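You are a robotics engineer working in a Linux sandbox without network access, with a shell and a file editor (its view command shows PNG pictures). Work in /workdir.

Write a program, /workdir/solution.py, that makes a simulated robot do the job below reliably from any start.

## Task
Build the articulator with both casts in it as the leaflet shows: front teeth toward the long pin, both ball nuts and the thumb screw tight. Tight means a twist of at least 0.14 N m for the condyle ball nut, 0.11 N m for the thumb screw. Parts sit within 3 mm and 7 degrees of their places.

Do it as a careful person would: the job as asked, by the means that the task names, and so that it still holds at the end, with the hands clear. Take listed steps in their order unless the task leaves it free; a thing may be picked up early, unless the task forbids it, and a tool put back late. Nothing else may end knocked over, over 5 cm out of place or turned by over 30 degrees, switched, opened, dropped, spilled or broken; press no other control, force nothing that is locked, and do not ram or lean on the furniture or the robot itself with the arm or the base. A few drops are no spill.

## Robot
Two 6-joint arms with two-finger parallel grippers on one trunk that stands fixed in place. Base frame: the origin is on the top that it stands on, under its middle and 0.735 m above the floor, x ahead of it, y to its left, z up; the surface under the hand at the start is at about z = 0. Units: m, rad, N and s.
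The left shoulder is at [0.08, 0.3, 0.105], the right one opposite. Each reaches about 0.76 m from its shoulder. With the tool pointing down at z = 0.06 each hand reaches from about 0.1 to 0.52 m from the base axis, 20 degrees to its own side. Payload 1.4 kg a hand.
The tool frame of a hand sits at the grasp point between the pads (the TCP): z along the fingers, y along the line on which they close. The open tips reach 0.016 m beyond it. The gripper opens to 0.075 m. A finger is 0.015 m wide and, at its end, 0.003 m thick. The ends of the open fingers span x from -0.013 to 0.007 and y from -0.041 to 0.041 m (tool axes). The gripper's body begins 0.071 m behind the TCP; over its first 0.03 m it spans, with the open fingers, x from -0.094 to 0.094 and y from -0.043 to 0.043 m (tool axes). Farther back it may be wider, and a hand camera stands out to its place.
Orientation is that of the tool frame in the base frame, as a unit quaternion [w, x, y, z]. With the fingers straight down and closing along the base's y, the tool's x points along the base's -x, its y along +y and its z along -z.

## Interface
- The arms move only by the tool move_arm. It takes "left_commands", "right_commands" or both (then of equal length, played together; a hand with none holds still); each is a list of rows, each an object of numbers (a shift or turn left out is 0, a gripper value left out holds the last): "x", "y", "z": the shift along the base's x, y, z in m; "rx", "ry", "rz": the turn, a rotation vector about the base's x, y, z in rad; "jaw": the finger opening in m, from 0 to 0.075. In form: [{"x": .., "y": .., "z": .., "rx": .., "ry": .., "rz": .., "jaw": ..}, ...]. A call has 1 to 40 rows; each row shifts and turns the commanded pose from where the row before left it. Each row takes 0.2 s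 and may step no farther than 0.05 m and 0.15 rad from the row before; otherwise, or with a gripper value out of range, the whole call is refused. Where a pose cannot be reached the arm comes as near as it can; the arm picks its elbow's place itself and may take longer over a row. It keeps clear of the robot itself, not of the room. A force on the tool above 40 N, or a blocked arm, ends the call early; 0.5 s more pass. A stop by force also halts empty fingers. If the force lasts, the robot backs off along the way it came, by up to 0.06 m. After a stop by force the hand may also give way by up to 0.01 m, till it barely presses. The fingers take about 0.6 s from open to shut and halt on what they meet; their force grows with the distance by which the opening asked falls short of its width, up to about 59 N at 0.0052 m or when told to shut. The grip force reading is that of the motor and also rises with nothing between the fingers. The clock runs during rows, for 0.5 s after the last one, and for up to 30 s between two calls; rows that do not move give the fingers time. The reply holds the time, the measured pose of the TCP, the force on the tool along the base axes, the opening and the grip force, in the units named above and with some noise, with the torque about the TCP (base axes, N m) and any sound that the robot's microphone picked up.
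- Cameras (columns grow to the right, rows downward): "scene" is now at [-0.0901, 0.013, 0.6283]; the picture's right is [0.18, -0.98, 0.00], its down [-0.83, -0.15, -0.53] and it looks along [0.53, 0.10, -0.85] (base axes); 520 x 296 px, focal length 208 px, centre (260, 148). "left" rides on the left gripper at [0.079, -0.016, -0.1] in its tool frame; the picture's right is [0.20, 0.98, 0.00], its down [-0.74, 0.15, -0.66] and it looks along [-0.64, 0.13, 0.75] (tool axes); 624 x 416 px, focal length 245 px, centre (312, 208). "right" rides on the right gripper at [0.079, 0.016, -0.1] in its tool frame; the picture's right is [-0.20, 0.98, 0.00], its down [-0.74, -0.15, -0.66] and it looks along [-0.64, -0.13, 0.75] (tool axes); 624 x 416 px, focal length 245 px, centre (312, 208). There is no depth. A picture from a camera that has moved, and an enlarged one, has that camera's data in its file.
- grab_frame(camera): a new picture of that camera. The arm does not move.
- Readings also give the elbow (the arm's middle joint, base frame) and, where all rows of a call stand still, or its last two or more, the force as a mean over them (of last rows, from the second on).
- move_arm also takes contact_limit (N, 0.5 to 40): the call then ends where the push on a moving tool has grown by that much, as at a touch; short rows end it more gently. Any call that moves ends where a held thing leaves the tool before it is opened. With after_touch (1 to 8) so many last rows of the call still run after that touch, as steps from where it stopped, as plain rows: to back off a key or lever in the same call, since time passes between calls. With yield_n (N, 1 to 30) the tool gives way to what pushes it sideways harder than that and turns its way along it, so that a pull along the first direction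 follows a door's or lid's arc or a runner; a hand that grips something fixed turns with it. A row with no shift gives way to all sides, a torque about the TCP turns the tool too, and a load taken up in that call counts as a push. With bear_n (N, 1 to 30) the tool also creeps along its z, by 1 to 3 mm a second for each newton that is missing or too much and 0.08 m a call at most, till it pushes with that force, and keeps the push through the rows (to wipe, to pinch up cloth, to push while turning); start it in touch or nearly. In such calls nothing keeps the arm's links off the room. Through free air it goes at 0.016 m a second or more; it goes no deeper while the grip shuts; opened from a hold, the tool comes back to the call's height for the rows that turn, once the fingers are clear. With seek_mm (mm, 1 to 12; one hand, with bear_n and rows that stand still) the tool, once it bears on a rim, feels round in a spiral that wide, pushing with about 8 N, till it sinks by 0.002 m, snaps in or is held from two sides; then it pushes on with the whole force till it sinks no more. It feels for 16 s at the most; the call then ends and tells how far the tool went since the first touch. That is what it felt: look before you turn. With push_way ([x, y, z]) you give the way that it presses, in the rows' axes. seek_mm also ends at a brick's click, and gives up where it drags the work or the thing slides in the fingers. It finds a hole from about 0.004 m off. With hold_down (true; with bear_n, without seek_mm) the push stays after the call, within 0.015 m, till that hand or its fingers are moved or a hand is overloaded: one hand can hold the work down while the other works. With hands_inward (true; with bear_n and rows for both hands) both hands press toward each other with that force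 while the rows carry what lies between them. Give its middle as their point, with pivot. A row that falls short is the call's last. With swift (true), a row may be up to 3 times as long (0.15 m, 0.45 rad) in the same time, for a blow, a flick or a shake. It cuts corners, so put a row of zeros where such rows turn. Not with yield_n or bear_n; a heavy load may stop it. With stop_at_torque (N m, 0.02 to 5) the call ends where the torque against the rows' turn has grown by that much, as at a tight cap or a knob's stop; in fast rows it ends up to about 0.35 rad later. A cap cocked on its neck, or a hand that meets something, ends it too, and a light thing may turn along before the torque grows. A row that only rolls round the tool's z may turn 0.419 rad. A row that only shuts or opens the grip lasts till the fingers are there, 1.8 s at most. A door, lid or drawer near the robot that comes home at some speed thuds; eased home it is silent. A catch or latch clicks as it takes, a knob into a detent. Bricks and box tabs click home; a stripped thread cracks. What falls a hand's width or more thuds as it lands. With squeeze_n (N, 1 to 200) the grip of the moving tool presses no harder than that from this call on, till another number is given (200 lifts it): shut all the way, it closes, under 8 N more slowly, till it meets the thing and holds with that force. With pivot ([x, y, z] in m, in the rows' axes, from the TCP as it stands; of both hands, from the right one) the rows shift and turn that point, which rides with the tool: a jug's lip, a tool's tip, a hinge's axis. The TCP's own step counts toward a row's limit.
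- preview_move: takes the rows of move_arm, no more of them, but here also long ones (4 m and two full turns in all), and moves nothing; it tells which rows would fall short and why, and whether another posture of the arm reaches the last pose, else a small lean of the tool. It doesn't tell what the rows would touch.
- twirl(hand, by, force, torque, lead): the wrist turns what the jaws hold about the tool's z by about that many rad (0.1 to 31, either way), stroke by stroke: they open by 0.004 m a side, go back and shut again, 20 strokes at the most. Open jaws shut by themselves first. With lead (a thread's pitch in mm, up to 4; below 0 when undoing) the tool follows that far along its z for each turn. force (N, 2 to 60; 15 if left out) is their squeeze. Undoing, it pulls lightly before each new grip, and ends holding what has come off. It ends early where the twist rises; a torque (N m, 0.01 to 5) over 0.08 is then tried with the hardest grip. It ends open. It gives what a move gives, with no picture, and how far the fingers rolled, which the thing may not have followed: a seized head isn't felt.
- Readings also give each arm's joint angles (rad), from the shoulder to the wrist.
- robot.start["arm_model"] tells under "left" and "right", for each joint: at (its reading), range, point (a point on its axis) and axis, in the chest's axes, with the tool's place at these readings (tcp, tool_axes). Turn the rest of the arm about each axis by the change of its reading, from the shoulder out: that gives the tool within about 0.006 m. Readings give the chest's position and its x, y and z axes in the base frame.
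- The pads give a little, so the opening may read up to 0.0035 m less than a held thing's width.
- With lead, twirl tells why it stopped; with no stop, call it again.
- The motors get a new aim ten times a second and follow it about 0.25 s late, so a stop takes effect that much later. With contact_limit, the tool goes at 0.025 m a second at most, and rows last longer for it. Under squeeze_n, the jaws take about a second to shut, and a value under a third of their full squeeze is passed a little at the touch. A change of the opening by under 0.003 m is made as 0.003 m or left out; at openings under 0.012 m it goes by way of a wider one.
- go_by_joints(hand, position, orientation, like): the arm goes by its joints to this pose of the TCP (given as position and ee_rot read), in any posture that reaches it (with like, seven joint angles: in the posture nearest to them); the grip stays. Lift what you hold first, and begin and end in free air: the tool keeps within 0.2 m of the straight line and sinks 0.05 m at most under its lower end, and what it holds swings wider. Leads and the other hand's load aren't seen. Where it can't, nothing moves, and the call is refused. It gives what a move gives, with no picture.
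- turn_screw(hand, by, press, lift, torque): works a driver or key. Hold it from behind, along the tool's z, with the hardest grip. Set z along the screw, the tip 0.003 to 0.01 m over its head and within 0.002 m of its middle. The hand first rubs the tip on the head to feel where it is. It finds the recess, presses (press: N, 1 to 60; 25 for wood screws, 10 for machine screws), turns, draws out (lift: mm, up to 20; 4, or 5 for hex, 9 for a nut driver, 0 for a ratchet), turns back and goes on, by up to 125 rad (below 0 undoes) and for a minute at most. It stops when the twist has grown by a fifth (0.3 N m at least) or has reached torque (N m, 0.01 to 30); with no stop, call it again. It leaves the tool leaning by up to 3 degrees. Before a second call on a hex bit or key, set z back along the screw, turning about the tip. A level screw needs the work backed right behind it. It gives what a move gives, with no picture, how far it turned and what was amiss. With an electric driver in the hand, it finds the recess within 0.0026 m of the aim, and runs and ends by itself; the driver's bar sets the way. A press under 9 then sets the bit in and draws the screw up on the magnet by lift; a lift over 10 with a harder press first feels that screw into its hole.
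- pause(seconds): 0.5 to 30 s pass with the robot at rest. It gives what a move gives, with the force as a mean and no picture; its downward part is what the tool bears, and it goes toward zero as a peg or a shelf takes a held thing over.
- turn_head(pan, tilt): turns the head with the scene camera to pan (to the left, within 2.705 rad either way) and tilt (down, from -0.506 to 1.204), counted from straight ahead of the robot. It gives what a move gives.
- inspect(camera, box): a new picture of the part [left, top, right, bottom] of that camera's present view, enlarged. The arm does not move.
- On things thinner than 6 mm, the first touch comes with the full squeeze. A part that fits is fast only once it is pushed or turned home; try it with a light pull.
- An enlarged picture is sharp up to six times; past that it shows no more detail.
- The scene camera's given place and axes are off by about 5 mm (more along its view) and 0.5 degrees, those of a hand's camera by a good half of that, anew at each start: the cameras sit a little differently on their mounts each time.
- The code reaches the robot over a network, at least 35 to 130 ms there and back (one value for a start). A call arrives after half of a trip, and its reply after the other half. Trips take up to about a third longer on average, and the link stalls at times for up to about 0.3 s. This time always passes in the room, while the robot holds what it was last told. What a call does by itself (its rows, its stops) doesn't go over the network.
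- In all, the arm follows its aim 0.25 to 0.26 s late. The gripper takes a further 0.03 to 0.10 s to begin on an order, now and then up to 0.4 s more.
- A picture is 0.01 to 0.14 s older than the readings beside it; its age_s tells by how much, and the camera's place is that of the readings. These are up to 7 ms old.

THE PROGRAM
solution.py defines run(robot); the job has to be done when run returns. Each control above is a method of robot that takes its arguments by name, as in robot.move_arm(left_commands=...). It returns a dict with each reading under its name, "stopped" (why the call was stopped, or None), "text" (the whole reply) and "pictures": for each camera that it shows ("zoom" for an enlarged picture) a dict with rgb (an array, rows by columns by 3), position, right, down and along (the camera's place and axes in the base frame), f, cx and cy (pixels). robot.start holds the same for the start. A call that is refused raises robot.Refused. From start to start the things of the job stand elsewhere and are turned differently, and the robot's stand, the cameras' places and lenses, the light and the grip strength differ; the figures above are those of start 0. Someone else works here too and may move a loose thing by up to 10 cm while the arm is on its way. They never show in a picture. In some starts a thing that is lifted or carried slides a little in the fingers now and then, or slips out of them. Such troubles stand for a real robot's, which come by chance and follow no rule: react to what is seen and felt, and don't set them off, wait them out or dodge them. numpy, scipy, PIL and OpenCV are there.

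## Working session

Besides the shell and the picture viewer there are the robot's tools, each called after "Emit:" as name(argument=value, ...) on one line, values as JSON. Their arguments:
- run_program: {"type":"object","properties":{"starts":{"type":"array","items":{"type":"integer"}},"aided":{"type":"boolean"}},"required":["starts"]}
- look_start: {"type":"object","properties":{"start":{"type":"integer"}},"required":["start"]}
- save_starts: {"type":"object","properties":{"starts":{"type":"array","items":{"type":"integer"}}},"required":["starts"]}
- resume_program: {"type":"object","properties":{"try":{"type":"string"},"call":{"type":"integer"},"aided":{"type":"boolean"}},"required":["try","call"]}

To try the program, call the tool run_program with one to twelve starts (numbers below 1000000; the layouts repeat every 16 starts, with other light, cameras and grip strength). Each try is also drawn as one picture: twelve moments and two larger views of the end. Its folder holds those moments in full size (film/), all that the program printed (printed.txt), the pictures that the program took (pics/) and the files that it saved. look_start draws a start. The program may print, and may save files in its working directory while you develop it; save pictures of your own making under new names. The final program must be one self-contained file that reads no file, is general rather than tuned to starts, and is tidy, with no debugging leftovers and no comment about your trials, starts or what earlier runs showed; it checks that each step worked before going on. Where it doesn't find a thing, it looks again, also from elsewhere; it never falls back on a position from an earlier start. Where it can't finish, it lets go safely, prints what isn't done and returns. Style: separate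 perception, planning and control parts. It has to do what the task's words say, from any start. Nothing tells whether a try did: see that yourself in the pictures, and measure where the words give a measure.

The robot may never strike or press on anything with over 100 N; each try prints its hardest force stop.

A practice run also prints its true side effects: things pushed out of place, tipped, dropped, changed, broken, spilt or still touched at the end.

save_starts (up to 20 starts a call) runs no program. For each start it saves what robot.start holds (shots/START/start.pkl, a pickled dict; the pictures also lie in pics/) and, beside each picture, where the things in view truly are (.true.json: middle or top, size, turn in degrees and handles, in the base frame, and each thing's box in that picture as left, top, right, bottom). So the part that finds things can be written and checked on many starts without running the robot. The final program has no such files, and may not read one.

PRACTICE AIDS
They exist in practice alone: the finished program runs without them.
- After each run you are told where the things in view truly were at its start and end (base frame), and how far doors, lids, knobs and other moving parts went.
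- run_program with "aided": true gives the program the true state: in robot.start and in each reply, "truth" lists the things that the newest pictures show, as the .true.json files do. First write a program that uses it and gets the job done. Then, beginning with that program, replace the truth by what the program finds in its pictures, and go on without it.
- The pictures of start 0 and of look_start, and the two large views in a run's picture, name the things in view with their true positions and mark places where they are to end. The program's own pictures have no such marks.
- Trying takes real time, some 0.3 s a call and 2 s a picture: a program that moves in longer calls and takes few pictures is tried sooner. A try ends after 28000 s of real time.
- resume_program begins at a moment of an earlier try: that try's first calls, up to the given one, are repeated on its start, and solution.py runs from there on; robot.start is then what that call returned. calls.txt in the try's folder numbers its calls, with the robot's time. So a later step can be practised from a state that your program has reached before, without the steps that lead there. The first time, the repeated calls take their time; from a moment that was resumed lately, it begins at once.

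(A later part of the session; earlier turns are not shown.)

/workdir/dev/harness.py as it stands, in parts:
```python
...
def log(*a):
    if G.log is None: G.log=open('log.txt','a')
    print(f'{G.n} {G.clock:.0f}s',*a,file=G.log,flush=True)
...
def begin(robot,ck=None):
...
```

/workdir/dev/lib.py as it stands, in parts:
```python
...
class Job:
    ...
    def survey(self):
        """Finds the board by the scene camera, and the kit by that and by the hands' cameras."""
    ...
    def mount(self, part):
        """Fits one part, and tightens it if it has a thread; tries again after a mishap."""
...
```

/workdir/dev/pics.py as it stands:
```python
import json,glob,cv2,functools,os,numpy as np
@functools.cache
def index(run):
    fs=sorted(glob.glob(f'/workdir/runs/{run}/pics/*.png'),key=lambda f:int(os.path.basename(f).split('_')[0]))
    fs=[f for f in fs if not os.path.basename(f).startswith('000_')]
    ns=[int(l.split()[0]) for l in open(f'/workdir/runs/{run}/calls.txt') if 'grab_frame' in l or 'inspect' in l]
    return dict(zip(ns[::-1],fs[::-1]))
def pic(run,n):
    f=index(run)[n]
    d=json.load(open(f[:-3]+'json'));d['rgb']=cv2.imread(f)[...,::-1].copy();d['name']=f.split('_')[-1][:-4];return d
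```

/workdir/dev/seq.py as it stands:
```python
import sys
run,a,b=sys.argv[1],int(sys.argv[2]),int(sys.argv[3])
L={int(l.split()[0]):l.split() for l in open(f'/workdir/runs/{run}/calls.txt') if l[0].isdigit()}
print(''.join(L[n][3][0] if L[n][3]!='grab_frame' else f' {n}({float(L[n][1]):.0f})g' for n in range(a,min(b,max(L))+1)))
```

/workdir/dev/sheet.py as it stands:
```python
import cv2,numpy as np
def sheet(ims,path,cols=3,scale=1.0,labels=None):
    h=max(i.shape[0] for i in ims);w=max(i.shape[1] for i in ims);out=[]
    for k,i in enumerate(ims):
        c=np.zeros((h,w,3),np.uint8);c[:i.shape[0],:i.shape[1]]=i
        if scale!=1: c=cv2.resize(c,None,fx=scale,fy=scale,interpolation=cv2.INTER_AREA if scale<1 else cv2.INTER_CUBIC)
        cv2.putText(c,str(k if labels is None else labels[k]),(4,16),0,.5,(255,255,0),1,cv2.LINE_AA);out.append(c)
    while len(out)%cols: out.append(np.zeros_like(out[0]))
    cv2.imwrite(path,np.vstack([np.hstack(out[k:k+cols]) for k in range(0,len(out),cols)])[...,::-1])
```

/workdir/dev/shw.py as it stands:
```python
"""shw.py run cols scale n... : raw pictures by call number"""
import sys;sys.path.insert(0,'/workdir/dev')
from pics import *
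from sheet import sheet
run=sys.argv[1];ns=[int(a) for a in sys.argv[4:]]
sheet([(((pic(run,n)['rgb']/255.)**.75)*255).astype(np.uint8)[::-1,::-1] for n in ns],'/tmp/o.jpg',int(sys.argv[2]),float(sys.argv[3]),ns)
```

```bash
cd /workdir/dev; python3 seq.py 028_start80 25 250;echo; python3 seq.py 028_start81 25 131; echo; python3 seq.py 028_start76 96 200; echo;  python3 seq.py 028_start76 904 1032; echo; python3 seq.py 028_start78 638 726; echo; python3 seq.py 028_start78 1093 1250
```

```text
m 26(39)gmppppm 33(47)gimm 37(52)gimm 41(58)gimm 45(62)gim 48(68)giimmm 54(76)giimm 59(82)giim 63(86)giim 67(90)giim 71(94)giim 75(98)giimm 80(104)giim 84(107)giim 88(111)giimm 93(116)giim 97(120)giimmmmmmmm 108(138)giimmm 114(147)giimmm 120(156)giim 124(159)giim 128(164)giimmm 134(168)giimm 139(172)gimppppm 147(182)gimm 151(188)gim 154(191)gimm 158(195)gim 161(201)giimmm 167(210)giim 171(213)giim 175(217)giim 179(221)giim 183(225)giim 187(228)giimm 192(234)giim 196(238)giim 200(241)giimm 205(247)giim 209(251)giimmm 215(258)giim 219(261)giimmm 225(269)giimmm 231(278)giim 235(281)giim 239(285)giimmm 245(290)giimpp

im 27(42)gmppppm 34(50)gimm 38(55)gim 41(59)gim 44(62)gimm 48(66)gim 51(73)giimm 56(80)giimmm 62(88)giim 66(93)giim 70(97)giimmm 76(106)giim 80(110)giimm 85(115)giim 89(119)giim 93(128)giimmmm 100(138)giim 104(142)giim 108(146)giim 112(151)giim 116(155)giim 120(158)giimmm 126(164)giimpp

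ppppm 101(131)gimmmm 107(142)gimm 111(147)gimm 115(151)gim 118(156)giimm 123(163)giimmm 129(171)giim 133(175)giim 137(179)giimm 142(184)giim 146(187)giim 150(191)giim 154(196)giimmm 160(205)giim 164(208)giim 168(212)giimm 173(217)giim 177(221)giim 181(226)giim 185(230)giim 189(235)giimmm 195(240)giimpp

ppppm 909(1321)gimm 913(1326)gimm 917(1333)gimm 921(1337)gim 924(1341)giimmm 930(1350)giim 934(1354)giimmm 940(1362)giim 944(1365)giimmm 950(1374)giimmm 956(1383)giim 960(1388)giim 964(1396)giim 968(1400)giimmm 974(1405)giimmm 980(1411)gimppppppppppppm 996(1426)gimmm 1001(1434)gim 1004(1438)gimm 1008(1442)gimm 1012(1447)giimmm 1018(1456)giim 1022(1460)giimmm 1028(1466)giimp

ppppppppm 647(971)gimm 651(975)gim 654(978)gimm 658(983)gim 661(987)giimmm 667(996)giim 671(1000)giimm 676(1005)giim 680(1008)giim 684(1017)giimmmm 691(1027)giim 695(1031)giim 699(1039)giimm 704(1044)giim 708(1047)giim 712(1051)giim 716(1055)giimmm 722(1059)giimp

ppppm 1098(1534)gimm 1102(1538)gimmm 1107(1547)gimm 1111(1551)gim 1114(1557)giimm 1119(1564)giim 1123(1568)giim 1127(1572)giimm 1132(1578)giimm 1137(1584)giim 1141(1589)giim 1145(1598)giimmmm 1152(1608)giimm 1157(1615)giim 1161(1620)giim 1165(1628)giimmm 1171(1636)giim 1175(1640)giim 1179(1645)giim 1183(1654)giimm 1188(1659)giimm 1193(1666)giim 1197(1670)giim 1201(1675)giimmm 1207(1680)giim 1211(1684)giimm 1216(1688)giimm 1221(1695)giimm 1226(1702)giimmmmmmmmmmmmmmmmmm 1247(1750)giim
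```

```bash
cd /workdir/dev; python3 shw.py 028_start80 4 0.6 49 60 64 68 72 76 81 85 89 94 97 98 108 115 125 135
```

```text
(no output)
```

View /tmp/o.jpg

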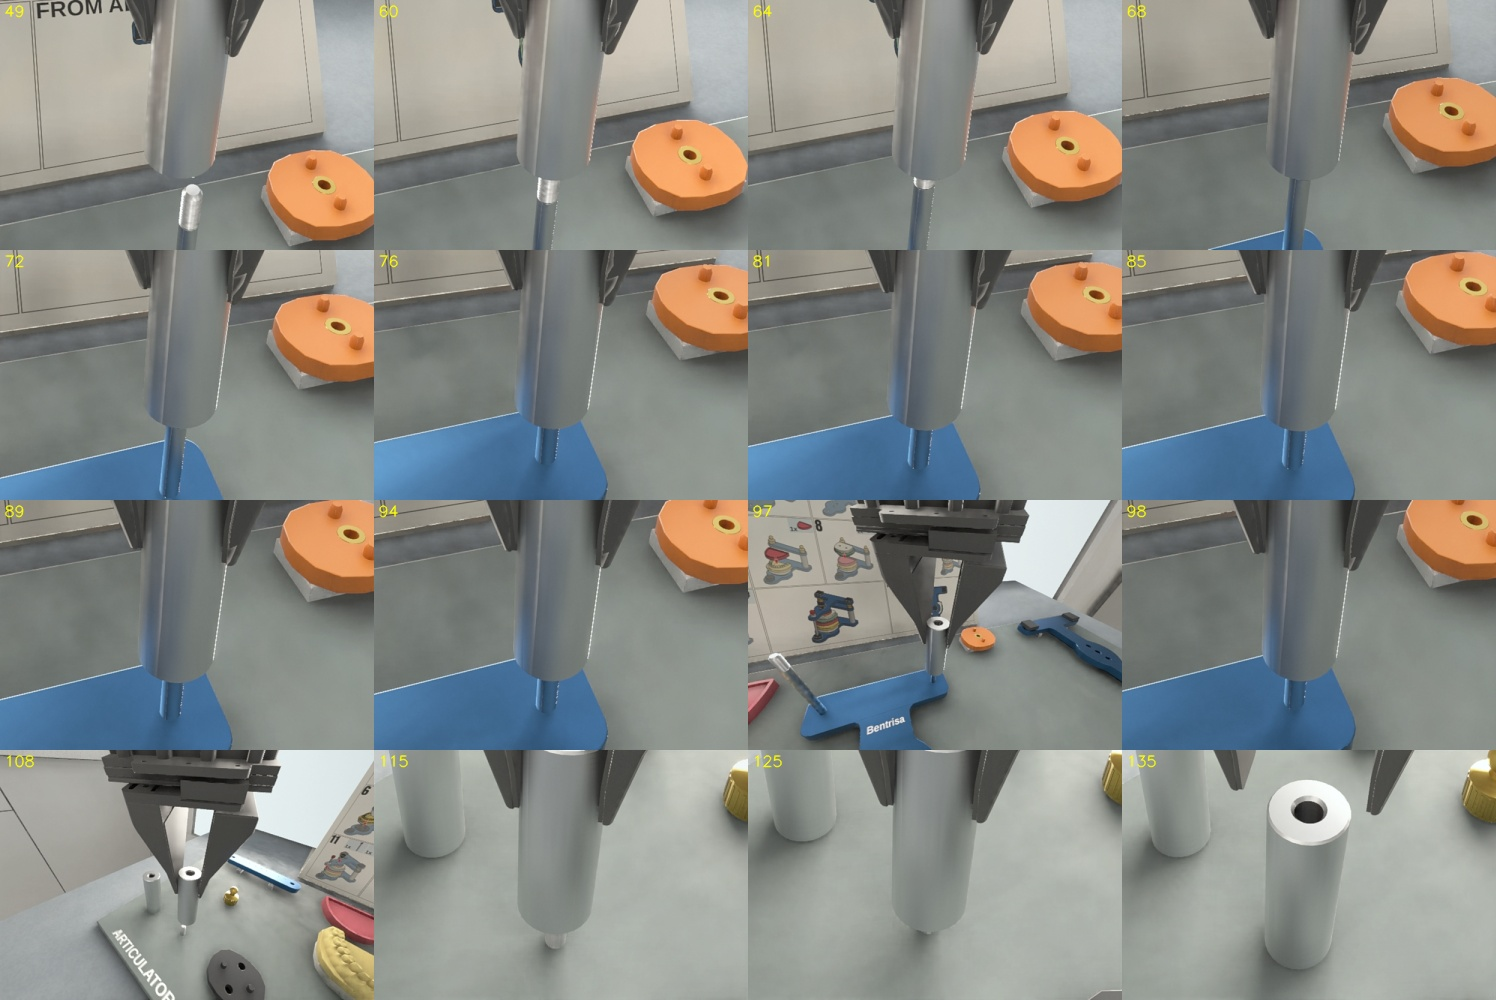

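```bash
cd /workdir/dev; cat harness.py; cat sol.sh; cat lg.sh
```

```text
"""dev only: logs, overlays and checkpoints round the real program"""
import pickle,os,time,io,sys,types,traceback,functools
import lib
from lib import *
from fitlib import overlay
from sheet import sheet
np.set_printoptions(precision=1,suppress=True,linewidth=200)
U=np.array([1e3]*3+[57.3]*3)
class G: n=0;log=None;job=None;looks=0;clock=0;truth=None;keep=False
def log(*a):
    if G.log is None: G.log=open('log.txt','a')
    print(f'{G.n} {G.clock:.0f}s',*a,file=G.log,flush=True)
def V(v,d=1): return '['+' '.join(f'{x:.{d}f}'.replace('0.','.',1) if abs(x)<.95 and d else f'{x:.{d}f}' for x in v)+']'
KNOWN=('clock','left_','right_','chest','head pan','left joints allow','right joints allow')
class Spy:
    def __init__(s,robot): s._r=robot;s.start=robot.start;s.Refused=robot.Refused
    def __getattr__(s,name):
        f=getattr(s._r,name)
        def call(**k):
            r=f(**k);G.n+=1;G.clock=r.get('clock',G.clock);G.truth=r.get('truth',G.truth);G.last=r
            if name=='preview_move':
                if 'no clear' in r['text']: log('   barred',r['text'][:90])
            elif name not in('grab_frame','inspect'):
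                side=k.get('hand') or('right' if 'right_commands' in k and 'left_commands' not in k else 'left')
                extra=[l for l in r['text'].splitlines() if not l.startswith(KNOWN)]
                o={a:(len(b) if a.endswith('commands') else b) for a,b in k.items()}
                lag=''
                if G.job:
                    arm=next(a for h,a in G.job.arms.items() if h.side==side);lag=difference(arm.aim,tool_pose(r,side))*U
                log('  ',name.replace('move_arm','m'),*[f'{a[0] if a.endswith("commands") else a[:7]}={b}' for a,b in o.items()],V(lag) if G.job else '','F',V(r.get(side+'_mean force',r[side+'_ft_force']),0),'T',r[side+'_ft_torque'][2],'w',round(r[side+'_grip_width']*1e3,1),round(r[side+'_grip_force']),r['stopped'] or '',' | '.join(extra).replace('hand out of reach, approached as far as the arm can','OUT')[:200])
            return r
        return call
def consts():
    d={}
    for k,v in vars(lib).items():
        if isinstance(v,Kind):
            d[k]=v;d[k+'.shape']=v.shape
            for i,g in enumerate(v.grips+v.shanks): d[f'{k}.g{i}']=g
        elif isinstance(v,Shape): d[k]=v
    for i,s in enumerate(LINKS): d[f'L{i}']=s
    for i,s in FINGERS.items(): d[f'F{i}']=s
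    for y in(-16,16): d[f'W{y}']=WR[y]
    return d
WR={y:wrist_shape(y) for y in(-16,16)}
def dump(obj,path):
    ids={id(v):k for k,v in consts().items()}
    for h in G.job.scene.hands: ids[id(h.wrist.shape)]='W-16' if h.side=='left' else 'W16'
    class P(pickle.Pickler):
        def persistent_id(s,o): return 'robot' if o is G.job.robot else ids.get(id(o))
        def reducer_override(s,o):
            if isinstance(o,View): return View,(dict(f=o.f,cx=o.centre[0]+.5,cy=o.centre[1]+.5,rgb=o.rgb),o.camera)
            return NotImplemented
    with open(path,'wb') as f: P(f).dump(obj)
def load(path,robot=None):
    c=consts()
    class Un(pickle.Unpickler):
        def persistent_load(s,k): return robot if k=='robot' else c[k]
    return Un(open(path,'rb')).load()
def checkpoint(tag,*extra):
    os.makedirs('ck',exist_ok=True);dump((G.job,G.n,extra),f'ck/{G.n:04d}.pkl');log('== checkpoint',tag)
def rel(part):
    S=G.job.scene;seat=S.seat(part);d=difference(seat,part.T);R=seat[:3,:3]
    lean=np.cross(UP,part.T[:3,2])@R
    return np.r_[d[:3]@R*1e3,lean[:2]*57.3,wrap(yaw_of(part.T)-yaw_of(seat),math.pi)*57.3 if part.kind.turns else 0]
def install():
    take=Scene.take_in
    def safe(S,fit,hand):
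        G.looks+=1;pred=fit.prior[0][0];os.makedirs('ov',exist_ok=True)
        ims=[overlay(v,fit.traces,1,v.camera is not S.head) for v in fit.views];sheet(ims,f'ov/{G.n:04d}.jpg',len(ims))
        anch=S.anchoring(fit,hand);i=fit.free.index(hand.load) if hand.load in fit.free else None
        take(S,fit,hand)
        low={b.name:(round(s,2),c) for b,(s,c) in fit.verdicts.items() if c>25 and s<.62};t=''
        if i is not None:
            p=hand.load;d=difference(fit.prior[i][0],p.local)*U
            t=f'load {fit.verdicts[p][0]:.2f}/{fit.verdicts[p][1]} mv {norm(d[:3]):.1f},{norm(d[3:]):.1f}'+(f' seat {V(rel(p))}' if norm(rel(p)[:2])<40 else '')
        log('  look',hand.side[0],len(fit.views),f'{anch:.2f}',V(difference(pred,hand.T)[:3]*1e3),t,low or '',*(['base',V(b)] if norm(b:=difference(S.board.T,S.base.T)[[0,1,5]]*U[[0,1,5]])>1.2 else []))
    Scene.take_in=safe
    cf=Scene.confirms
    def confirms(S,fit,p):
        log('  confirm',p.name,'%.2f/%d'%fit.verdicts.get(p,(0,0)));return cf(S,fit,p)
    Scene.confirms=confirms
    cu=Scene.catch_up
    def catch(S,fit,p):
        a=fit.before(p);r=cu(S,fit,p)
        if r: log('  catch_up',p.name,V(difference(a,p.local)*U))
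        return r
    Scene.catch_up=catch
    ac=Scene.accept
    def accept(S,view,p,found,*a):
        r=ac(S,view,p,found,*a)
        if view.camera is not S.head or not r: log('  search',p.name,V([f[0] for f in found],2),bool(r),V(p.middle*1e3,0)+V(p.T[:3,2]) if r else '')
        return r
    Scene.accept=accept
    ve=Scene.verified
    def verified(S,*a):
        for m in ve(S,*a):
            log('  verified',V(m[:2],2),V(m[2][:3,3]*1e3,0),V(m[2][:3,2]));yield m
    Scene.verified=verified
    def pr(*a): log('!!',*a);print(G.n,*a)
    lib.print=pr
    def wrapm(name):
        f=getattr(Job,name)
        @functools.wraps(f)
        def g(J,*a,**k):
            tag=name+' '+' '.join(x.name for x in a if isinstance(x,Part))
            checkpoint(tag,*a)
            r=f(J,*a,**k)
            for x in a:
                if isinstance(x,Part) and x.parent is J.scene.base: log('== after',tag,V(rel(x)))
                break
            return r
        setattr(Job,name,g)
    for n in('pick','place','tighten','recover'):
        if hasattr(Job,n): wrapm(n)
    pg=Planner.next_move
    def next_move(P,part,*a,**k):
        t=time.process_time();g,b=pg(P,part,*a,**k)
        if g: log('  grasp',g.hand.side,f'tilt {math.acos(-g.hold[2,2])/DEG:.0f} heading {yaw_of(part.T@g.hold@pose(DOWN))/DEG:.0f} width {g.grip.width*1e3:.0f}/{g.opening*1e3:.0f}',*(['via',V(b.T[:3,3]*1e3,0),V(b.T[:3,2])] if b else []),f'{time.process_time()-t:.0f}s')
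        return g,b
    Planner.next_move=next_move
def begin(robot,ck=None):
    install();spy=Spy(robot)
    if ck is None: G.job=Job(spy);return G.job,()
    job,G.n,extra=load(ck,spy);G.job=job
    job.__dict__.setdefault('sought',set())
    for p in job.scene.parts+[job.scene.base,job.scene.holder]:
        if 'handled' not in vars(p): p.handled=p.home is not None;p.home=upright(p.T) if p.home is None else p.home
    for h in job.scene.hands: h.camera.housing=h.links
    for A in job.arms.values():
        if 'aim' not in vars(A): A.aim=moved(A.command,A.sag);A.free_sag=A.sag
    return job,extra
def drops(todo):
    """todo: (part index, k-th call while held, share of its rows, extra tilt)"""
    send=Arm.send;count={}
    def f(A,rows,**o):
        p=A.hand.load
        if p and todo and G.job.scene.parts.index(p)==todo[0][0]:
            count[p]=count.get(p,-1)+1
            if count[p]==todo[0][1]:
                _,_,share,tilt=todo.pop(0);lib.print('TEST DROP',p.name);key=A.hand.side+'_commands'
                A.take(A.robot.move_arm(**{key:rows[:max(1,round(share*len(rows)))][:40]}))
                if tilt: A.robot.move_arm(**{key:[dict(zip(('rx','ry','rz'),(A.hand.T[:3,1]*-tilt*DEG/10).tolist()))]*10})
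                A.robot.move_arm(**{key:[{'jaw':min(.075,A.hand.width+.012)},{}]})
                A.robot.move_arm(**{key:[{'z':.012}]*2});A.take(A.robot.move_arm(**{key:[{'jaw':0.}]}));A.aim=A.hand.read;rows=[{}]
        return send(A,rows,**o)
    Arm.send=f
def whole(robot,ck=None,plan=None):
    J,_=begin(robot,ck);drops(list((plan or {}).get(int(os.getcwd().split('start')[-1]),[])))
    try:
        try:
            if not ck: J.survey();log('known',len(J.scene.things()))
            J.build()
        except (Unfinished,Mishap,robot.Refused) as e: lib.print('Stopped:',e)
        checkpoint('end');J.stand_back()
        bad=[p.name for p in J.scene.parts if not J.scene.is_seated(p) or (p.kind.thread and not p.tight)]
        lib.print('not done:',len(bad),bad[:2])
        for p in J.scene.parts: log('final',p.name,V(rel(p)))
    except Exception:
        log(traceback.format_exc()[-1500:]);print(traceback.format_exc()[-300:])

def topple(robot,ck,tilt=40,shift=(0,0,0),yaw=0):
    J,(p,)=begin(robot,ck);S=J.scene;h=p.parent;arm=J.arms[h]
    try:
        arm.move(shifted(h.T,np.array(shift)*MM*[1,1,0]))
        T=turned(h.T,yaw*DEG*UP,h.position);T=turned(T,T[:3,1]*-tilt*DEG,h.position);arm.move(shifted(T,shift[2]*MM*UP))
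        S.lose(p);arm.grip(.05);J.robot.pause(seconds=3);J.recover();J.mount(p)
        if p is S.parts[0]: J.mount(S.parts[1])
    except Exception:
        log(traceback.format_exc()[-1500:]);print(traceback.format_exc()[-300:])

def one(robot,ck,*idx):
    J,_=begin(robot,ck)
    try:
        J.recover()
        for i in idx: J.mount(J.scene.parts[i]);lib.print('mounted',i)
    except Exception:
        log(traceback.format_exc()[-1500:]);print(traceback.format_exc()[-300:])
#!/bin/bash
printf "import sys; sys.path.insert(0,'/workdir/dev')\nfrom harness import *\ndef run(robot): $1\n" > /workdir/solution.py
#!/bin/bash
# short log of a run
awk -v a=${2:-0} -v b=${3:-99999} '$1>=a && $1<=b || $1!~/^[0-9]/' /workdir/runs/$1/log.txt | grep -v -E '   m [^O]*[0-9]  $|   look|confirm|126 1 False' | cut -d' ' -f1,3- | sed 's/  */ /g' | cut -c1-150
```

```bash
cd /workdir/dev; cp lib.py solution_028.py; cat >> harness.py <<'E'

def first(robot,*idx):
    J,_=begin(robot)
    try:
        J.survey()
        for i in idx: J.mount(J.scene.parts[i]);lib.print('mounted',i)
    except Exception:
        log(traceback.format_exc()[-1500:]);print(traceback.format_exc()[-300:])
E
./sol.sh "first(robot,0,1)"
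```

```text
(no output)
```

Emit:
run_program(starts=[76,80,81])

```text
start 76: the program ran to its end; ended at 234 s after 197 calls; force stops 0; side effects: none; picture: runs/029_start76/film.png
truly, at the start (base frame, m): pillar middle [0.237, 0.487, 0.038], turned -85.0 degrees; cross bar middle [0.429, 0.429, 0.021], turned -85.0 degrees; incisal table middle [0.283, -0.131, 0.014], turned -85.0 degrees; lower mounting plate middle [0.249, 0.363, 0.015], turned -85.0 degrees; lower cast middle [0.345, 0.281, 0.025], turned -85.0 degrees; wax bite middle [0.434, 0.29, 0.014], turned -85.0 degrees; upper cast middle [0.251, 0.263, 0.029], turned -85.0 degrees; upper mounting plate middle [0.486, -0.007, 0.021], turned -85.0 degrees; upper arm middle [0.426, -0.173, 0.025], turned -85.0 degrees; incisal pin middle [0.294, -0.239, 0.064], turned -84.0 degrees; condyle ball nut middle [0.328, 0.48, 0.023], turned -85.0 degrees; condyle ball nut middle [0.333, 0.426, 0.023], turned -85.0 degrees; thumb screw middle [0.289, -0.191, 0.038], turned -85.0 degrees; articulator base middle [0.351, 0.131, 0.055], turned -85.0 degrees; articulator work board middle [0.355, 0.131, 0.019], turned -85.0 degrees; leaflet middle [0.612, 0.145, 0.133], turned -85.0 degrees
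truly, at the end (base frame, m): pillar middle [0.415, 0.192, 0.052], turned -150.0 degrees; pillar middle [0.425, 0.082, 0.052], turned 177.0 degrees; cross bar middle [0.429, 0.429, 0.021], turned -85.0 degrees; incisal table middle [0.283, -0.131, 0.014], turned -85.0 degrees; lower mounting plate middle [0.249, 0.363, 0.015], turned -85.0 degrees; lower cast middle [0.345, 0.281, 0.025], turned -85.0 degrees; wax bite middle [0.434, 0.29, 0.014], turned -85.0 degrees; upper cast middle [0.251, 0.263, 0.029], turned -85.0 degrees; upper mounting plate middle [0.486, -0.007, 0.021], turned -85.0 degrees; upper arm middle [0.426, -0.173, 0.025], turned -85.0 degrees; incisal pin middle [0.294, -0.239, 0.064], turned -84.0 degrees; thumb screw middle [0.289, -0.191, 0.038], turned -85.0 degrees; articulator base middle [0.351, 0.131, 0.055], turned -85.0 degrees; articulator work board middle [0.355, 0.131, 0.019], turned -85.0 degrees; leaflet middle [0.612, 0.145, 0.133], turned -85.0 degrees
48 Trying again: the pillar slipped out of the fingers.
115 mounted 0
197 mounted 1

start 80: the program ran to its end; ended at 348 s after 294 calls; force stops 0; side effects: none; picture: runs/029_start80/film.png
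truly, at the start (base frame, m): pillar middle [0.317, 0.446, 0.038], turned -96.0 degrees; pillar middle [0.311, 0.391, 0.038], turned -96.0 degrees; cross bar middle [0.494, 0.353, 0.021], turned -96.0 degrees; incisal table middle [0.246, -0.17, 0.014], turned -96.0 degrees; lower mounting plate middle [0.305, 0.321, 0.015], turned -96.0 degrees; lower cast middle [0.383, 0.223, 0.025], turned -96.0 degrees; wax bite middle [0.473, 0.215, 0.014], turned -96.0 degrees; upper cast middle [0.288, 0.222, 0.029], turned -96.0 degrees; upper mounting plate middle [0.468, -0.087, 0.021], turned -96.0 degrees; upper arm middle [0.378, -0.239, 0.025], turned -96.0 degrees; incisal pin middle [0.236, -0.281, 0.064], turned -96.0 degrees; condyle ball nut middle [0.405, 0.422, 0.023], turned -96.0 degrees; condyle ball nut middle [0.4, 0.367, 0.023], turned -96.0 degrees; thumb screw middle [0.24, -0.23, 0.038], turned -96.0 degrees; articulator base middle [0.361, 0.074, 0.055], turned -96.0 degrees; articulator work board middle [0.366, 0.074, 0.019], turned -96.0 degrees
truly, at the end (base frame, m): pillar middle [0.436, 0.122, 0.052], turned -143.0 degrees; pillar middle [0.425, 0.013, 0.052], turned -106.0 degrees; cross bar middle [0.494, 0.353, 0.021], turned -96.0 degrees; incisal table middle [0.246, -0.17, 0.014], turned -96.0 degrees; lower mounting plate middle [0.305, 0.321, 0.015], turned -96.0 degrees; lower cast middle [0.383, 0.223, 0.025], turned -96.0 degrees; wax bite middle [0.473, 0.215, 0.014], turned -96.0 degrees; upper cast middle [0.288, 0.222, 0.029], turned -96.0 degrees; upper mounting plate middle [0.468, -0.087, 0.021], turned -96.0 degrees; upper arm middle [0.378, -0.239, 0.025], turned -96.0 degrees; incisal pin middle [0.236, -0.281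, 0.064], turned -96.0 degrees; thumb screw middle [0.24, -0.23, 0.038], turned -96.0 degrees; articulator base middle [0.361, 0.074, 0.055], turned -96.0 degrees; articulator work board middle [0.366, 0.074, 0.019], turned -96.0 degrees; leaflet middle [0.635, 0.067, 0.133], turned -96.0 degrees
137 Trying again: the left arm stopped short.
232 mounted 0
294 mounted 1

start 81: the program ran to its end; ended at 179 s after 142 calls; force stops 0; side effects: none; picture: runs/029_start81/film.png
truly, at the start (base frame, m): pillar middle [0.312, 0.458, 0.038], turned -95.0 degrees; pillar middle [0.307, 0.403, 0.038], turned -95.0 degrees; cross bar middle [0.49, 0.368, 0.021], turned -95.0 degrees; incisal table middle [0.251, -0.159, 0.014], turned -95.0 degrees; lower mounting plate middle [0.301, 0.333, 0.015], turned -95.0 degrees; lower cast middle [0.382, 0.236, 0.025], turned -95.0 degrees; wax bite middle [0.471, 0.229, 0.014], turned -95.0 degrees; upper cast middle [0.286, 0.234, 0.029], turned -95.0 degrees; upper mounting plate middle [0.471, -0.072, 0.021], turned -95.0 degrees; upper arm middle [0.384, -0.225, 0.025], turned -95.0 degrees; incisal pin middle [0.242, -0.27, 0.064], turned -95.0 degrees; condyle ball nut middle [0.4, 0.435, 0.023], turned -95.0 degrees; condyle ball nut middle [0.396, 0.381, 0.023], turned -95.0 degrees; thumb screw middle [0.246, -0.219, 0.038], turned -95.0 degrees; articulator base middle [0.362, 0.087, 0.055], turned -95.0 degrees; articulator work board middle [0.366, 0.087, 0.019], turned -95.0 degrees
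truly, at the end (base frame, m): pillar middle [0.436, 0.136, 0.052], turned -150.0 degrees; pillar middle [0.427, 0.027, 0.052], turned -151.0 degrees; cross bar middle [0.49, 0.368, 0.021], turned -95.0 degrees; incisal table middle [0.251, -0.159, 0.014], turned -95.0 degrees; lower mounting plate middle [0.301, 0.333, 0.015], turned -95.0 degrees; lower cast middle [0.382, 0.236, 0.025], turned -95.0 degrees; wax bite middle [0.472, 0.229, 0.014], turned -95.0 degrees; upper cast middle [0.286, 0.234, 0.029], turned -95.0 degrees; upper mounting plate middle [0.471, -0.072, 0.021], turned -95.0 degrees; upper arm middle [0.384, -0.225, 0.025], turned -95.0 degrees; incisal pin middle [0.242, -0.27, 0.064], turned -95.0 degrees; thumb screw middle [0.246, -0.219, 0.038], turned -95.0 degrees; articulator base middle [0.362, 0.087, 0.055], turned -95.0 degrees; articulator work board middle [0.366, 0.087, 0.019], turned -95.0 degrees; leaflet middle [0.62, 0.066, 0.133], turned -95.0 degrees
85 mounted 0
142 mounted 1
```

```bash
cd /workdir/runs; awk '$1>=28 && $1<=232' 029_start80/log.txt | cut -d' ' -f1,3- | sed 's/  */ /g' | cut -c1-170
```

```text
28 verified [.92 .93] [312 391 8] [.0 .0 1.0]
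28 search pillar [.93 .92 .89] True [312 391 38][.0 .0 1.0]
29 verified [.86 .87] [317 446 8] [.0 .0 1.0]
29 search pillar [.89 .87 .50] True [317 446 38][.0 .0 1.0]
30 m l=7 [-2.6 -1.8 -.3 .2 .0 .1] F [-1 -0 -1] T 0.06 w 74.9 0 
31 look l 1 0.91 [-1.1 2.6 .4] 
31 == checkpoint pick pillar
32 m l=13 [.4 -.9 1.1 -.3 .4 -.3] F [-0 -2 0] T 0.01 w 74.9 0 
36 grasp left tilt 25 heading 24 width 20/34 1s
37 m l=14 [-.2 2.5 .2 -.1 .0 .1] F [-1 -1 -1] T 0.06 w 33.9 0 
39 look l 2 0.92 [-2.2 1.7 1.7] 
39 confirm pillar 0.97/296
40 m l=4 [.0 .5 1.0 .1 -.1 -.1] F [1 1 2] T -0.01 w 33.9 0 
41 m l=13 [-.5 .5 -.0 -.0 -.2 .0] F [-1 -0 -0] T -0.02 w 33.9 0 
43 look l 2 0.90 [-.4 .0 -.5] 
43 confirm pillar 0.93/295
44 m l=10 [.1 -.3 .0 .1 -.1 -.1] F [-1 -0 -1] T -0.03 w 33.9 0 
46 look l 2 0.92 [-.2 -.1 -.0] 
46 confirm pillar 0.95/296
47 m squeeze=40.0 l=2 [.1 -.3 .0 .0 -.0 -.1] F [0 0 0] T 0.01 w 18.2 35 
48 m l=5 [-2.2 -1.0 -3.7 -.1 .6 -.1] F [-1 0 -1] T 0.01 w 18.2 35 
50 look l 2 0.94 [-.5 -.1 -.5] load 0.98/209 mv 0.2,0.4 
50 == checkpoint place pillar
51 m l=24 [.5 2.4 -.7 .1 .6 .2] F [-4 3 -3] T 0.02 w 18.2 35 
54 look l 3 0.96 [2.3 1.8 -.9] load 0.91/228 mv 3.6,4.0 seat [5.1 3.9 89.5 -.9 -3.0 .0] 
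55 m l=11 [-.9 -1.0 -.6 .1 .2 -.3] F [2 -2 1] T 0.02 w 18.2 35 
56 m l=10 [.1 -1.0 -.5 .1 -.1 -.0] F [4 -3 2] T -0.02 w 18.2 35 
57 m l=10 [-.5 -.4 -2.5 .1 .1 .2] F [-4 3 -4] T 0.0 w 18.2 34 
60 look l 3 0.96 [-.4 -.8 -.8] load 0.89/225 mv 0.1,0.2 seat [-.5 -1.1 79.1 .1 .5 .0] 
61 m l=10 [.7 -.2 1.2 -.0 -.2 .1] F [1 -1 0] T 0.01 w 17.8 33 
62 m l=10 [.2 .6 -1.4 -.0 .0 -.2] F [4 -3 2] T 0.0 w 17.8 33 
63 m l=10 [-.5 -.9 2.2 -.2 -.0 -.1] F [2 -1 1] T -0.02 w 17.8 34 
66 look l 3 0.96 [-.2 -.1 .1] load 0.86/227 mv 0.6,0.6 seat [.5 -1.7 84.6 -.5 -.4 .0] 
67 m l=10 [.8 -.3 .4 -.1 -.1 .2] F [1 -1 1] T -0.01 w 17.8 33 
68 m l=10 [.9 .4 -2.0 .3 .0 .1] F [3 -3 2] T 0.0 w 17.8 33 
69 m l=10 [-.6 .1 .3 -.1 .1 -.2] F [2 -1 0] T -0.03 w 17.8 34 
72 look l 3 0.96 [.2 .2 -.2] load 0.91/227 mv 0.1,0.2 seat [-.1 .4 82.5 -.2 -.0 .0] 
73 m l=12 [-.2 .1 3.4 -.0 -.3 .1] F [-0 0 -0] T 0.0 w 17.8 34 
76 look l 3 0.96 [-.1 -.2 -.1] load 0.90/226 mv 0.2,0.3 seat [.2 -.1 77.9 -.2 -.5 .0] 
77 m l=3 [-.3 .5 2.5 -.2 -.2 .0] F [-2 2 -2] T -0.02 w 17.8 33 
78 m l=10 [-.7 .7 1.1 .0 .2 -.1] F [-0 0 -1] T -0.02 w 17.8 32 
79 m l=10 [.3 .2 -1.8 -.0 .1 .3] F [4 -3 2] T 0.0 w 17.8 34 
80 m l=10 [-.1 -.8 2.9 -.0 -.4 .0] F [-3 2 -2] T -0.01 w 17.8 33 
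83 look l 3 0.96 [-.1 .3 -.0] load 0.89/228 mv 0.2,0.4 seat [.6 -.5 85.2 .1 .1 .0] base [1.1 .6 .1]
84 m l=10 [.4 -.5 -2.6 .2 .3 -.1] F [0 -0 -0] T 0.02 w 17.8 34 
85 m l=10 [-.6 -.3 -.4 -.0 .1 -.1] F [4 -3 2] T 0.06 w 17.8 33 
86 m l=10 [-.1 .8 .2 -.2 -.1 .1] F [2 -1 1] T 0.0 w 17.8 33 
89 look l 3 0.96 [-.6 -.5 -.2] load 0.89/226 mv 0.1,0.2 seat [-.2 -.2 82.7 -.3 -.2 .0] base [1.1 .5 .1]
90 m l=12 [.9 -.1 -.3 -.1 -.0 .1] F [4 -3 1] T -0.04 w 17.8 33 
93 look l 3 0.96 [-.3 -.2 -.0] load 0.89/226 mv 0.1,0.1 seat [1.1 -.4 73.8 -.0 .0 .0] base [1.2 .5 .1]
94 m l=14 [.7 -.3 1.3 -.3 -.3 .0] F [-3 2 -2] T 0.01 w 17.8 33 
97 look l 3 0.97 [-.2 .3 -.4] load 0.90/226 mv 0.2,0.4 seat [1.7 .2 53.4 -.4 -.5 .0] base [1.2 .5 .1]
98 m l=14 [-.0 -.2 9.6 -.7 -.7 .1] F [2 -1 3] T -0.04 w 17.8 33 
101 look l 3 0.97 [.2 .6 .2] load 0.89/222 mv 0.3,0.3 seat [1.4 -.4 41.8 -.7 -.9 .0] base [1.2 .6 .0]
102 m l=11 [-.1 .1 -.2 -.1 .0 -.1] F [1 -0 -0] T 0.0 w 17.8 34 
105 look l 3 0.96 [.4 .4 -.2] load 0.90/222 mv 1.7,1.9 seat [1.9 -.1 44.6 -.9 -1.4 .0] base [1.3 .7 .0]
106 m l=10 [.7 -.4 3.1 -.2 -.6 .0] F [3 -2 1] T 0.05 w 17.8 33 
107 m l=10 [1.0 .2 1.3 .0 -.2 .1] F [2 -2 2] T 0.01 w 17.8 34 
108 m l=10 [.9 .2 .1 -.2 -.1 .1] F [2 -1 0] T -0.01 w 17.8 33 
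111 look l 3 0.97 [.1 .1 .1] load 0.90/222 mv 0.6,1.0 seat [1.6 -.3 45.3 -.7 -.7 .0] base [1.4 .8 .0]
112 m l=10 [.7 .2 -.3 .1 .1 .1] F [-2 2 -2] T 0.0 w 17.8 34 
113 m l=10 [.4 -.1 -1.5 -.0 .1 .1] F [-2 1 -1] T 0.01 w 17.8 33 
116 look l 3 0.97 [.2 .2 -.2] load 0.88/223 mv 1.1,1.3 seat [1.6 -.3 43.6 -.8 -.9 .0] base [1.4 .8 .0]
117 m l=10 [.5 -.0 -1.3 -.1 .0 -.1] F [-3 2 -3] T -0.04 w 17.8 33 
120 look l 3 0.97 [-.1 .5 -.1] load 0.88/222 mv 1.1,1.4 seat [1.5 -.4 43.9 -.7 -1.0 .0] base [1.4 1.0 .0]
121 m l=12 [-.0 -.2 5.2 -.2 -.6 -.0] F [-1 1 -1] T -0.01 w 17.8 34 
124 look l 3 0.97 [.3 .7 .5] load 0.89/223 mv 0.7,0.8 seat [1.7 -.2 42.8 -.6 -1.1 .0] base [1.5 1.0 .0]
125 m l=3 [.1 .6 -1.6 .2 .2 .1] F [-1 0 -1] T 0.0 w 17.8 33 
126 m l=10 [.9 .2 1.3 .4 -.3 .0] F [-3 2 -3] T 0.01 w 17.8 33 
127 m l=10 [.5 .5 -.1 .0 -.2 -.1] F [2 -1 1] T -0.01 w 17.8 34 
128 m l=10 [.4 -.2 -1.3 -.0 -.1 -.1] F [2 -1 0] T 0.01 w 17.8 34 
131 look l 3 0.96 [-.0 .2 -.2] load 0.90/224 mv 1.1,1.4 seat [1.6 -.4 43.4 -.6 -1.0 .0] base [1.4 .9 .1]
132 m l=10 [.4 .2 -.8 -.1 -.2 -.1] F [2 -1 0] T -0.02 w 17.8 33 
135 look l 3 0.96 [-.1 .2 -.0] load 0.90/226 mv 1.0,1.2 seat [1.6 -.4 44.0 -.7 -1.1 .0] base [1.3 1.0 .1]
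136 m l=10 [-.4 1.1 -.3 -.4 -.7 -.1] F [-1 1 -1] T 0.02 w 17.8 33 
137 m l=10 [-.2 1.1 -1.3 -.5 -.8 -.2] F [3 -2 2] T 0.0 w 17.8 33 left OUT: row 2 (row 2: joint 4 at its end (1 is at the shoulder); short by 0.002 m and 0.052 rad)
137 !! Trying again: the left arm stopped short.
137 == checkpoint recover 
138 m l=7 [-3.0 1.1 -6.4 .9 1.9 .3] F [2 -1 -0] T 0.0 w 17.8 33 
139 m l=2 [-2.4 1.3 -1.3 .5 1.4 .1] F [-6 5 -4] T 0.03 w 17.8 33 
140 m l=24 [-5.0 -.9 .0 -1.0 1.0 .1] F [2 1 0] T 0.02 w 17.8 33 
143 look l 3 0.94 [-.3 -.5 -.2] load 0.95/196 mv 0.7,1.5 base [1.3 .5 .1]
144 m l=11 [-2.5 -.1 -.2 -.4 .2 .1] F [-2 -0 -1] T -0.01 w 17.8 33 
145 m l=10 [-.2 -.4 -.1 -.0 .0 .0] F [0 0 0] T -0.03 w 17.8 34 
148 look l 3 0.93 [-.5 .9 -.0] load 0.93/190 mv 0.1,0.1 base [1.4 .4 .1]
149 m l=10 [-1.1 .2 -.2 -.1 .2 .2] F [1 -0 0] T 0.01 w 17.8 33 
150 m l=10 [.7 .7 .7 .1 -.2 .0] F [-0 0 -0] T 0.0 w 17.8 33 
151 m l=10 [.2 -.0 .2 -.0 -.0 -.1] F [0 0 -0] T -0.02 w 17.8 33 
154 look l 3 0.93 [.2 -.6 .1] load 0.94/190 mv 0.1,0.1 base [1.4 .3 .1]
155 m l=12 [1.1 .0 .6 .1 -.1 -.1] F [2 1 0] T 0.06 w 17.8 33 
158 look l 3 0.93 [.2 .2 -.0] load 0.92/189 mv 0.2,0.1 base [1.4 .4 .1]
159 m l=13 [1.2 .5 .7 .2 -.2 -.1] F [1 1 0] T 0.0 w 17.8 33 
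162 look l 3 0.93 [-.3 .1 .0] load 0.88/190 mv 0.2,0.1 base [1.5 .4 .1]
163 m l=1 [.2 .0 .1 .1 -.1 .0] F [-2 0 -1] T 0.0 w 17.8 34 
164 m l=2 [.2 .1 .2 .1 -.1 .0] F [-2 -1 -1] T 0.0 w 28.0 0 
165 m l=5 [.3 -.5 -1.2 -.1 .2 .0] F [-1 0 -2] T 0.02 w 28.0 0 
168 look l 3 0.93 [-.4 .1 -.1] base [1.6 .3 .1]
168 confirm pillar 0.94/336
169 m r=2 [-.3 -.4 .1 .0 .0 .0] F [1 1 -2] T -0.02 w 74.9 0 
170 m l=9 [2.6 .2 -.7 .1 .4 .4] F [0 1 -0] T 0.0 w 74.5 0 
171 look l 1 0.88 [-1.0 -.5 -.7] base [2.6 .1 .1]
172 verified [.95 0.96] [305 391 10] [.0 .0 1.0]
172 search pillar [0.97 0.96 0.96 .61 .54 0.96 .00] True [306 391 39][.0 .0 1.0]
172 == checkpoint pick pillar
173 m l=14 [-2.3 -3.3 1.6 .1 .1 -.4] F [0 -1 -1] T 0.01 w 74.5 0 
177 grasp left tilt 25 heading -16 width 20/34 1s
178 m l=13 [-.2 2.2 .6 -.2 -.0 .1] F [1 1 1] T 0.02 w 34.7 0 
180 look l 2 0.94 [-.9 .8 .5] base [2.3 .1 -.0]
180 confirm pillar 0.97/292
181 m l=4 [-.5 1.3 2.6 -.2 -.5 -.3] F [-1 1 1] T 0.0 w 34.7 0 
182 m l=13 [1.2 .1 1.1 -.2 -.3 -.3] F [-1 -1 -1] T -0.01 w 34.7 0 
183 m l=10 [.7 .4 -.4 -.2 -.2 .0] F [0 1 1] T -0.01 w 34.7 0 
185 look l 2 0.93 [-.1 -.2 .1] base [2.6 .0 -.0]
185 confirm pillar 0.97/296
186 m l=10 [-.8 -.1 -.3 -.0 .1 .3] F [-0 -0 -0] T 0.03 w 34.7 0 
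188 look l 2 0.93 [.2 -.7 .1] base [3.3 -.1 -.0]
188 confirm pillar 0.97/296
189 m squeeze=40.0 l=2 [.1 -.1 -.1 .1 -.1 -.1] F [1 1 1] T -0.05 w 17.8 34 
190 m l=5 [-2.3 -.8 -4.4 -.1 .6 .1] F [0 -0 -1] T 0.05 w 17.8 35 
192 look l 2 0.93 [.4 .2 .0] load 0.98/208 mv 0.4,0.5 base [3.1 .1 .0]
192 == checkpoint place pillar
193 m l=24 [-.6 1.0 -.3 .4 .3 -.2] F [-5 4 -4] T -0.02 w 17.8 34 
196 look l 3 0.96 [-.5 .7 .1] load 0.94/217 mv 0.4,0.8 seat [-.3 1.8 92.5 .2 1.2 .0] base [1.6 .4 .1]
197 m l=11 [-1.1 .7 -1.7 .3 .2 -.0] F [-1 0 -1] T 0.0 w 17.8 35 
198 m l=10 [.3 -.6 -1.1 .1 -.1 .0] F [2 -1 1] T -0.02 w 17.8 34 
199 m l=10 [-.3 .3 1.3 .2 -.0 -.1] F [-2 2 -2] T -0.02 w 17.8 34 
202 look l 3 0.96 [-.2 .3 -.5] load 0.96/213 mv 0.1,0.5 seat [-.2 .6 83.3 -.2 -.0 .0] base [1.4 .4 .0]
203 m l=10 [.2 -.3 -.2 -.2 .1 .2] F [-0 -0 -0] T 0.05 w 17.8 34 
206 look l 3 0.96 [-.7 -1.0 .0] load 0.94/212 mv 0.2,0.1 seat [-.1 -1.1 82.4 -.4 .0 .0] base [1.4 .3 -.0]
207 m l=12 [-.4 .0 -.7 -.0 .0 -.1] F [1 -0 -0] T 0.01 w 17.8 34 
210 look l 3 0.97 [.4 .7 -.2] load 0.92/215 mv 0.1,0.3 seat [.3 .9 73.8 -.2 .2 .0] base [1.5 .1 -.0]
211 m l=14 [-.4 .5 -2.3 .0 -.0 -.2] F [3 -2 1] T -0.01 w 17.8 34 
214 look l 3 0.96 [-.1 .3 -.2] load 0.93/209 mv 0.3,0.3 seat [-.1 .4 49.8 .0 -.0 .0] base [1.6 .2 -.0]
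215 m l=14 [-.3 -.1 -2.7 .1 .0 -.1] F [0 -0 -0] T -0.01 w 17.8 35 
218 look l 3 0.97 [.2 .7 .2] load 0.88/208 mv 0.2,0.5 seat [-.2 .6 25.7 .3 .5 .0] base [1.9 .6 -.0]
219 m l=14 [.1 .1 -.6 -.2 -.1 -.0] F [-1 1 -1] T 0.0 w 17.8 35 
222 look l 3 0.96 [-.2 .3 .1] load 0.94/195 mv 0.3,0.7 seat [.0 .0 5.7 .2 .5 .0] base [2.0 .7 -.0]
223 m l=12 [.2 .0 2.0 -.3 -.2 .0] F [-1 0 0] T 0.02 w 17.8 34 
226 look l 3 0.96 [-.5 -.2 -.2] load 0.97/194 mv 0.3,0.6 seat [.2 -.3 .2 -.0 .4 .0] base [2.1 .8 -.1]
227 m l=1 [-.1 .4 .9 -.1 -.1 -.0] F [-4 2 -3] T 0.07 w 17.8 34 
228 m l=2 [.9 -.5 .8 -.3 -.3 .1] F [-1 0 -0] T -0.01 w 28.0 0 
229 m l=8 [.5 -.2 -1.2 -.1 .0 -.2] F [-2 0 -2] T -0.02 w 28.0 0 
232 look l 3 0.96 [-.4 .2 -.2] base [1.8 .6 -.1]
232 confirm pillar 0.93/342
232 == after place pillar [.2 -.1 .5 -.1 .6 .0]
232 !! mounted 0
232 == checkpoint pick pillar
```

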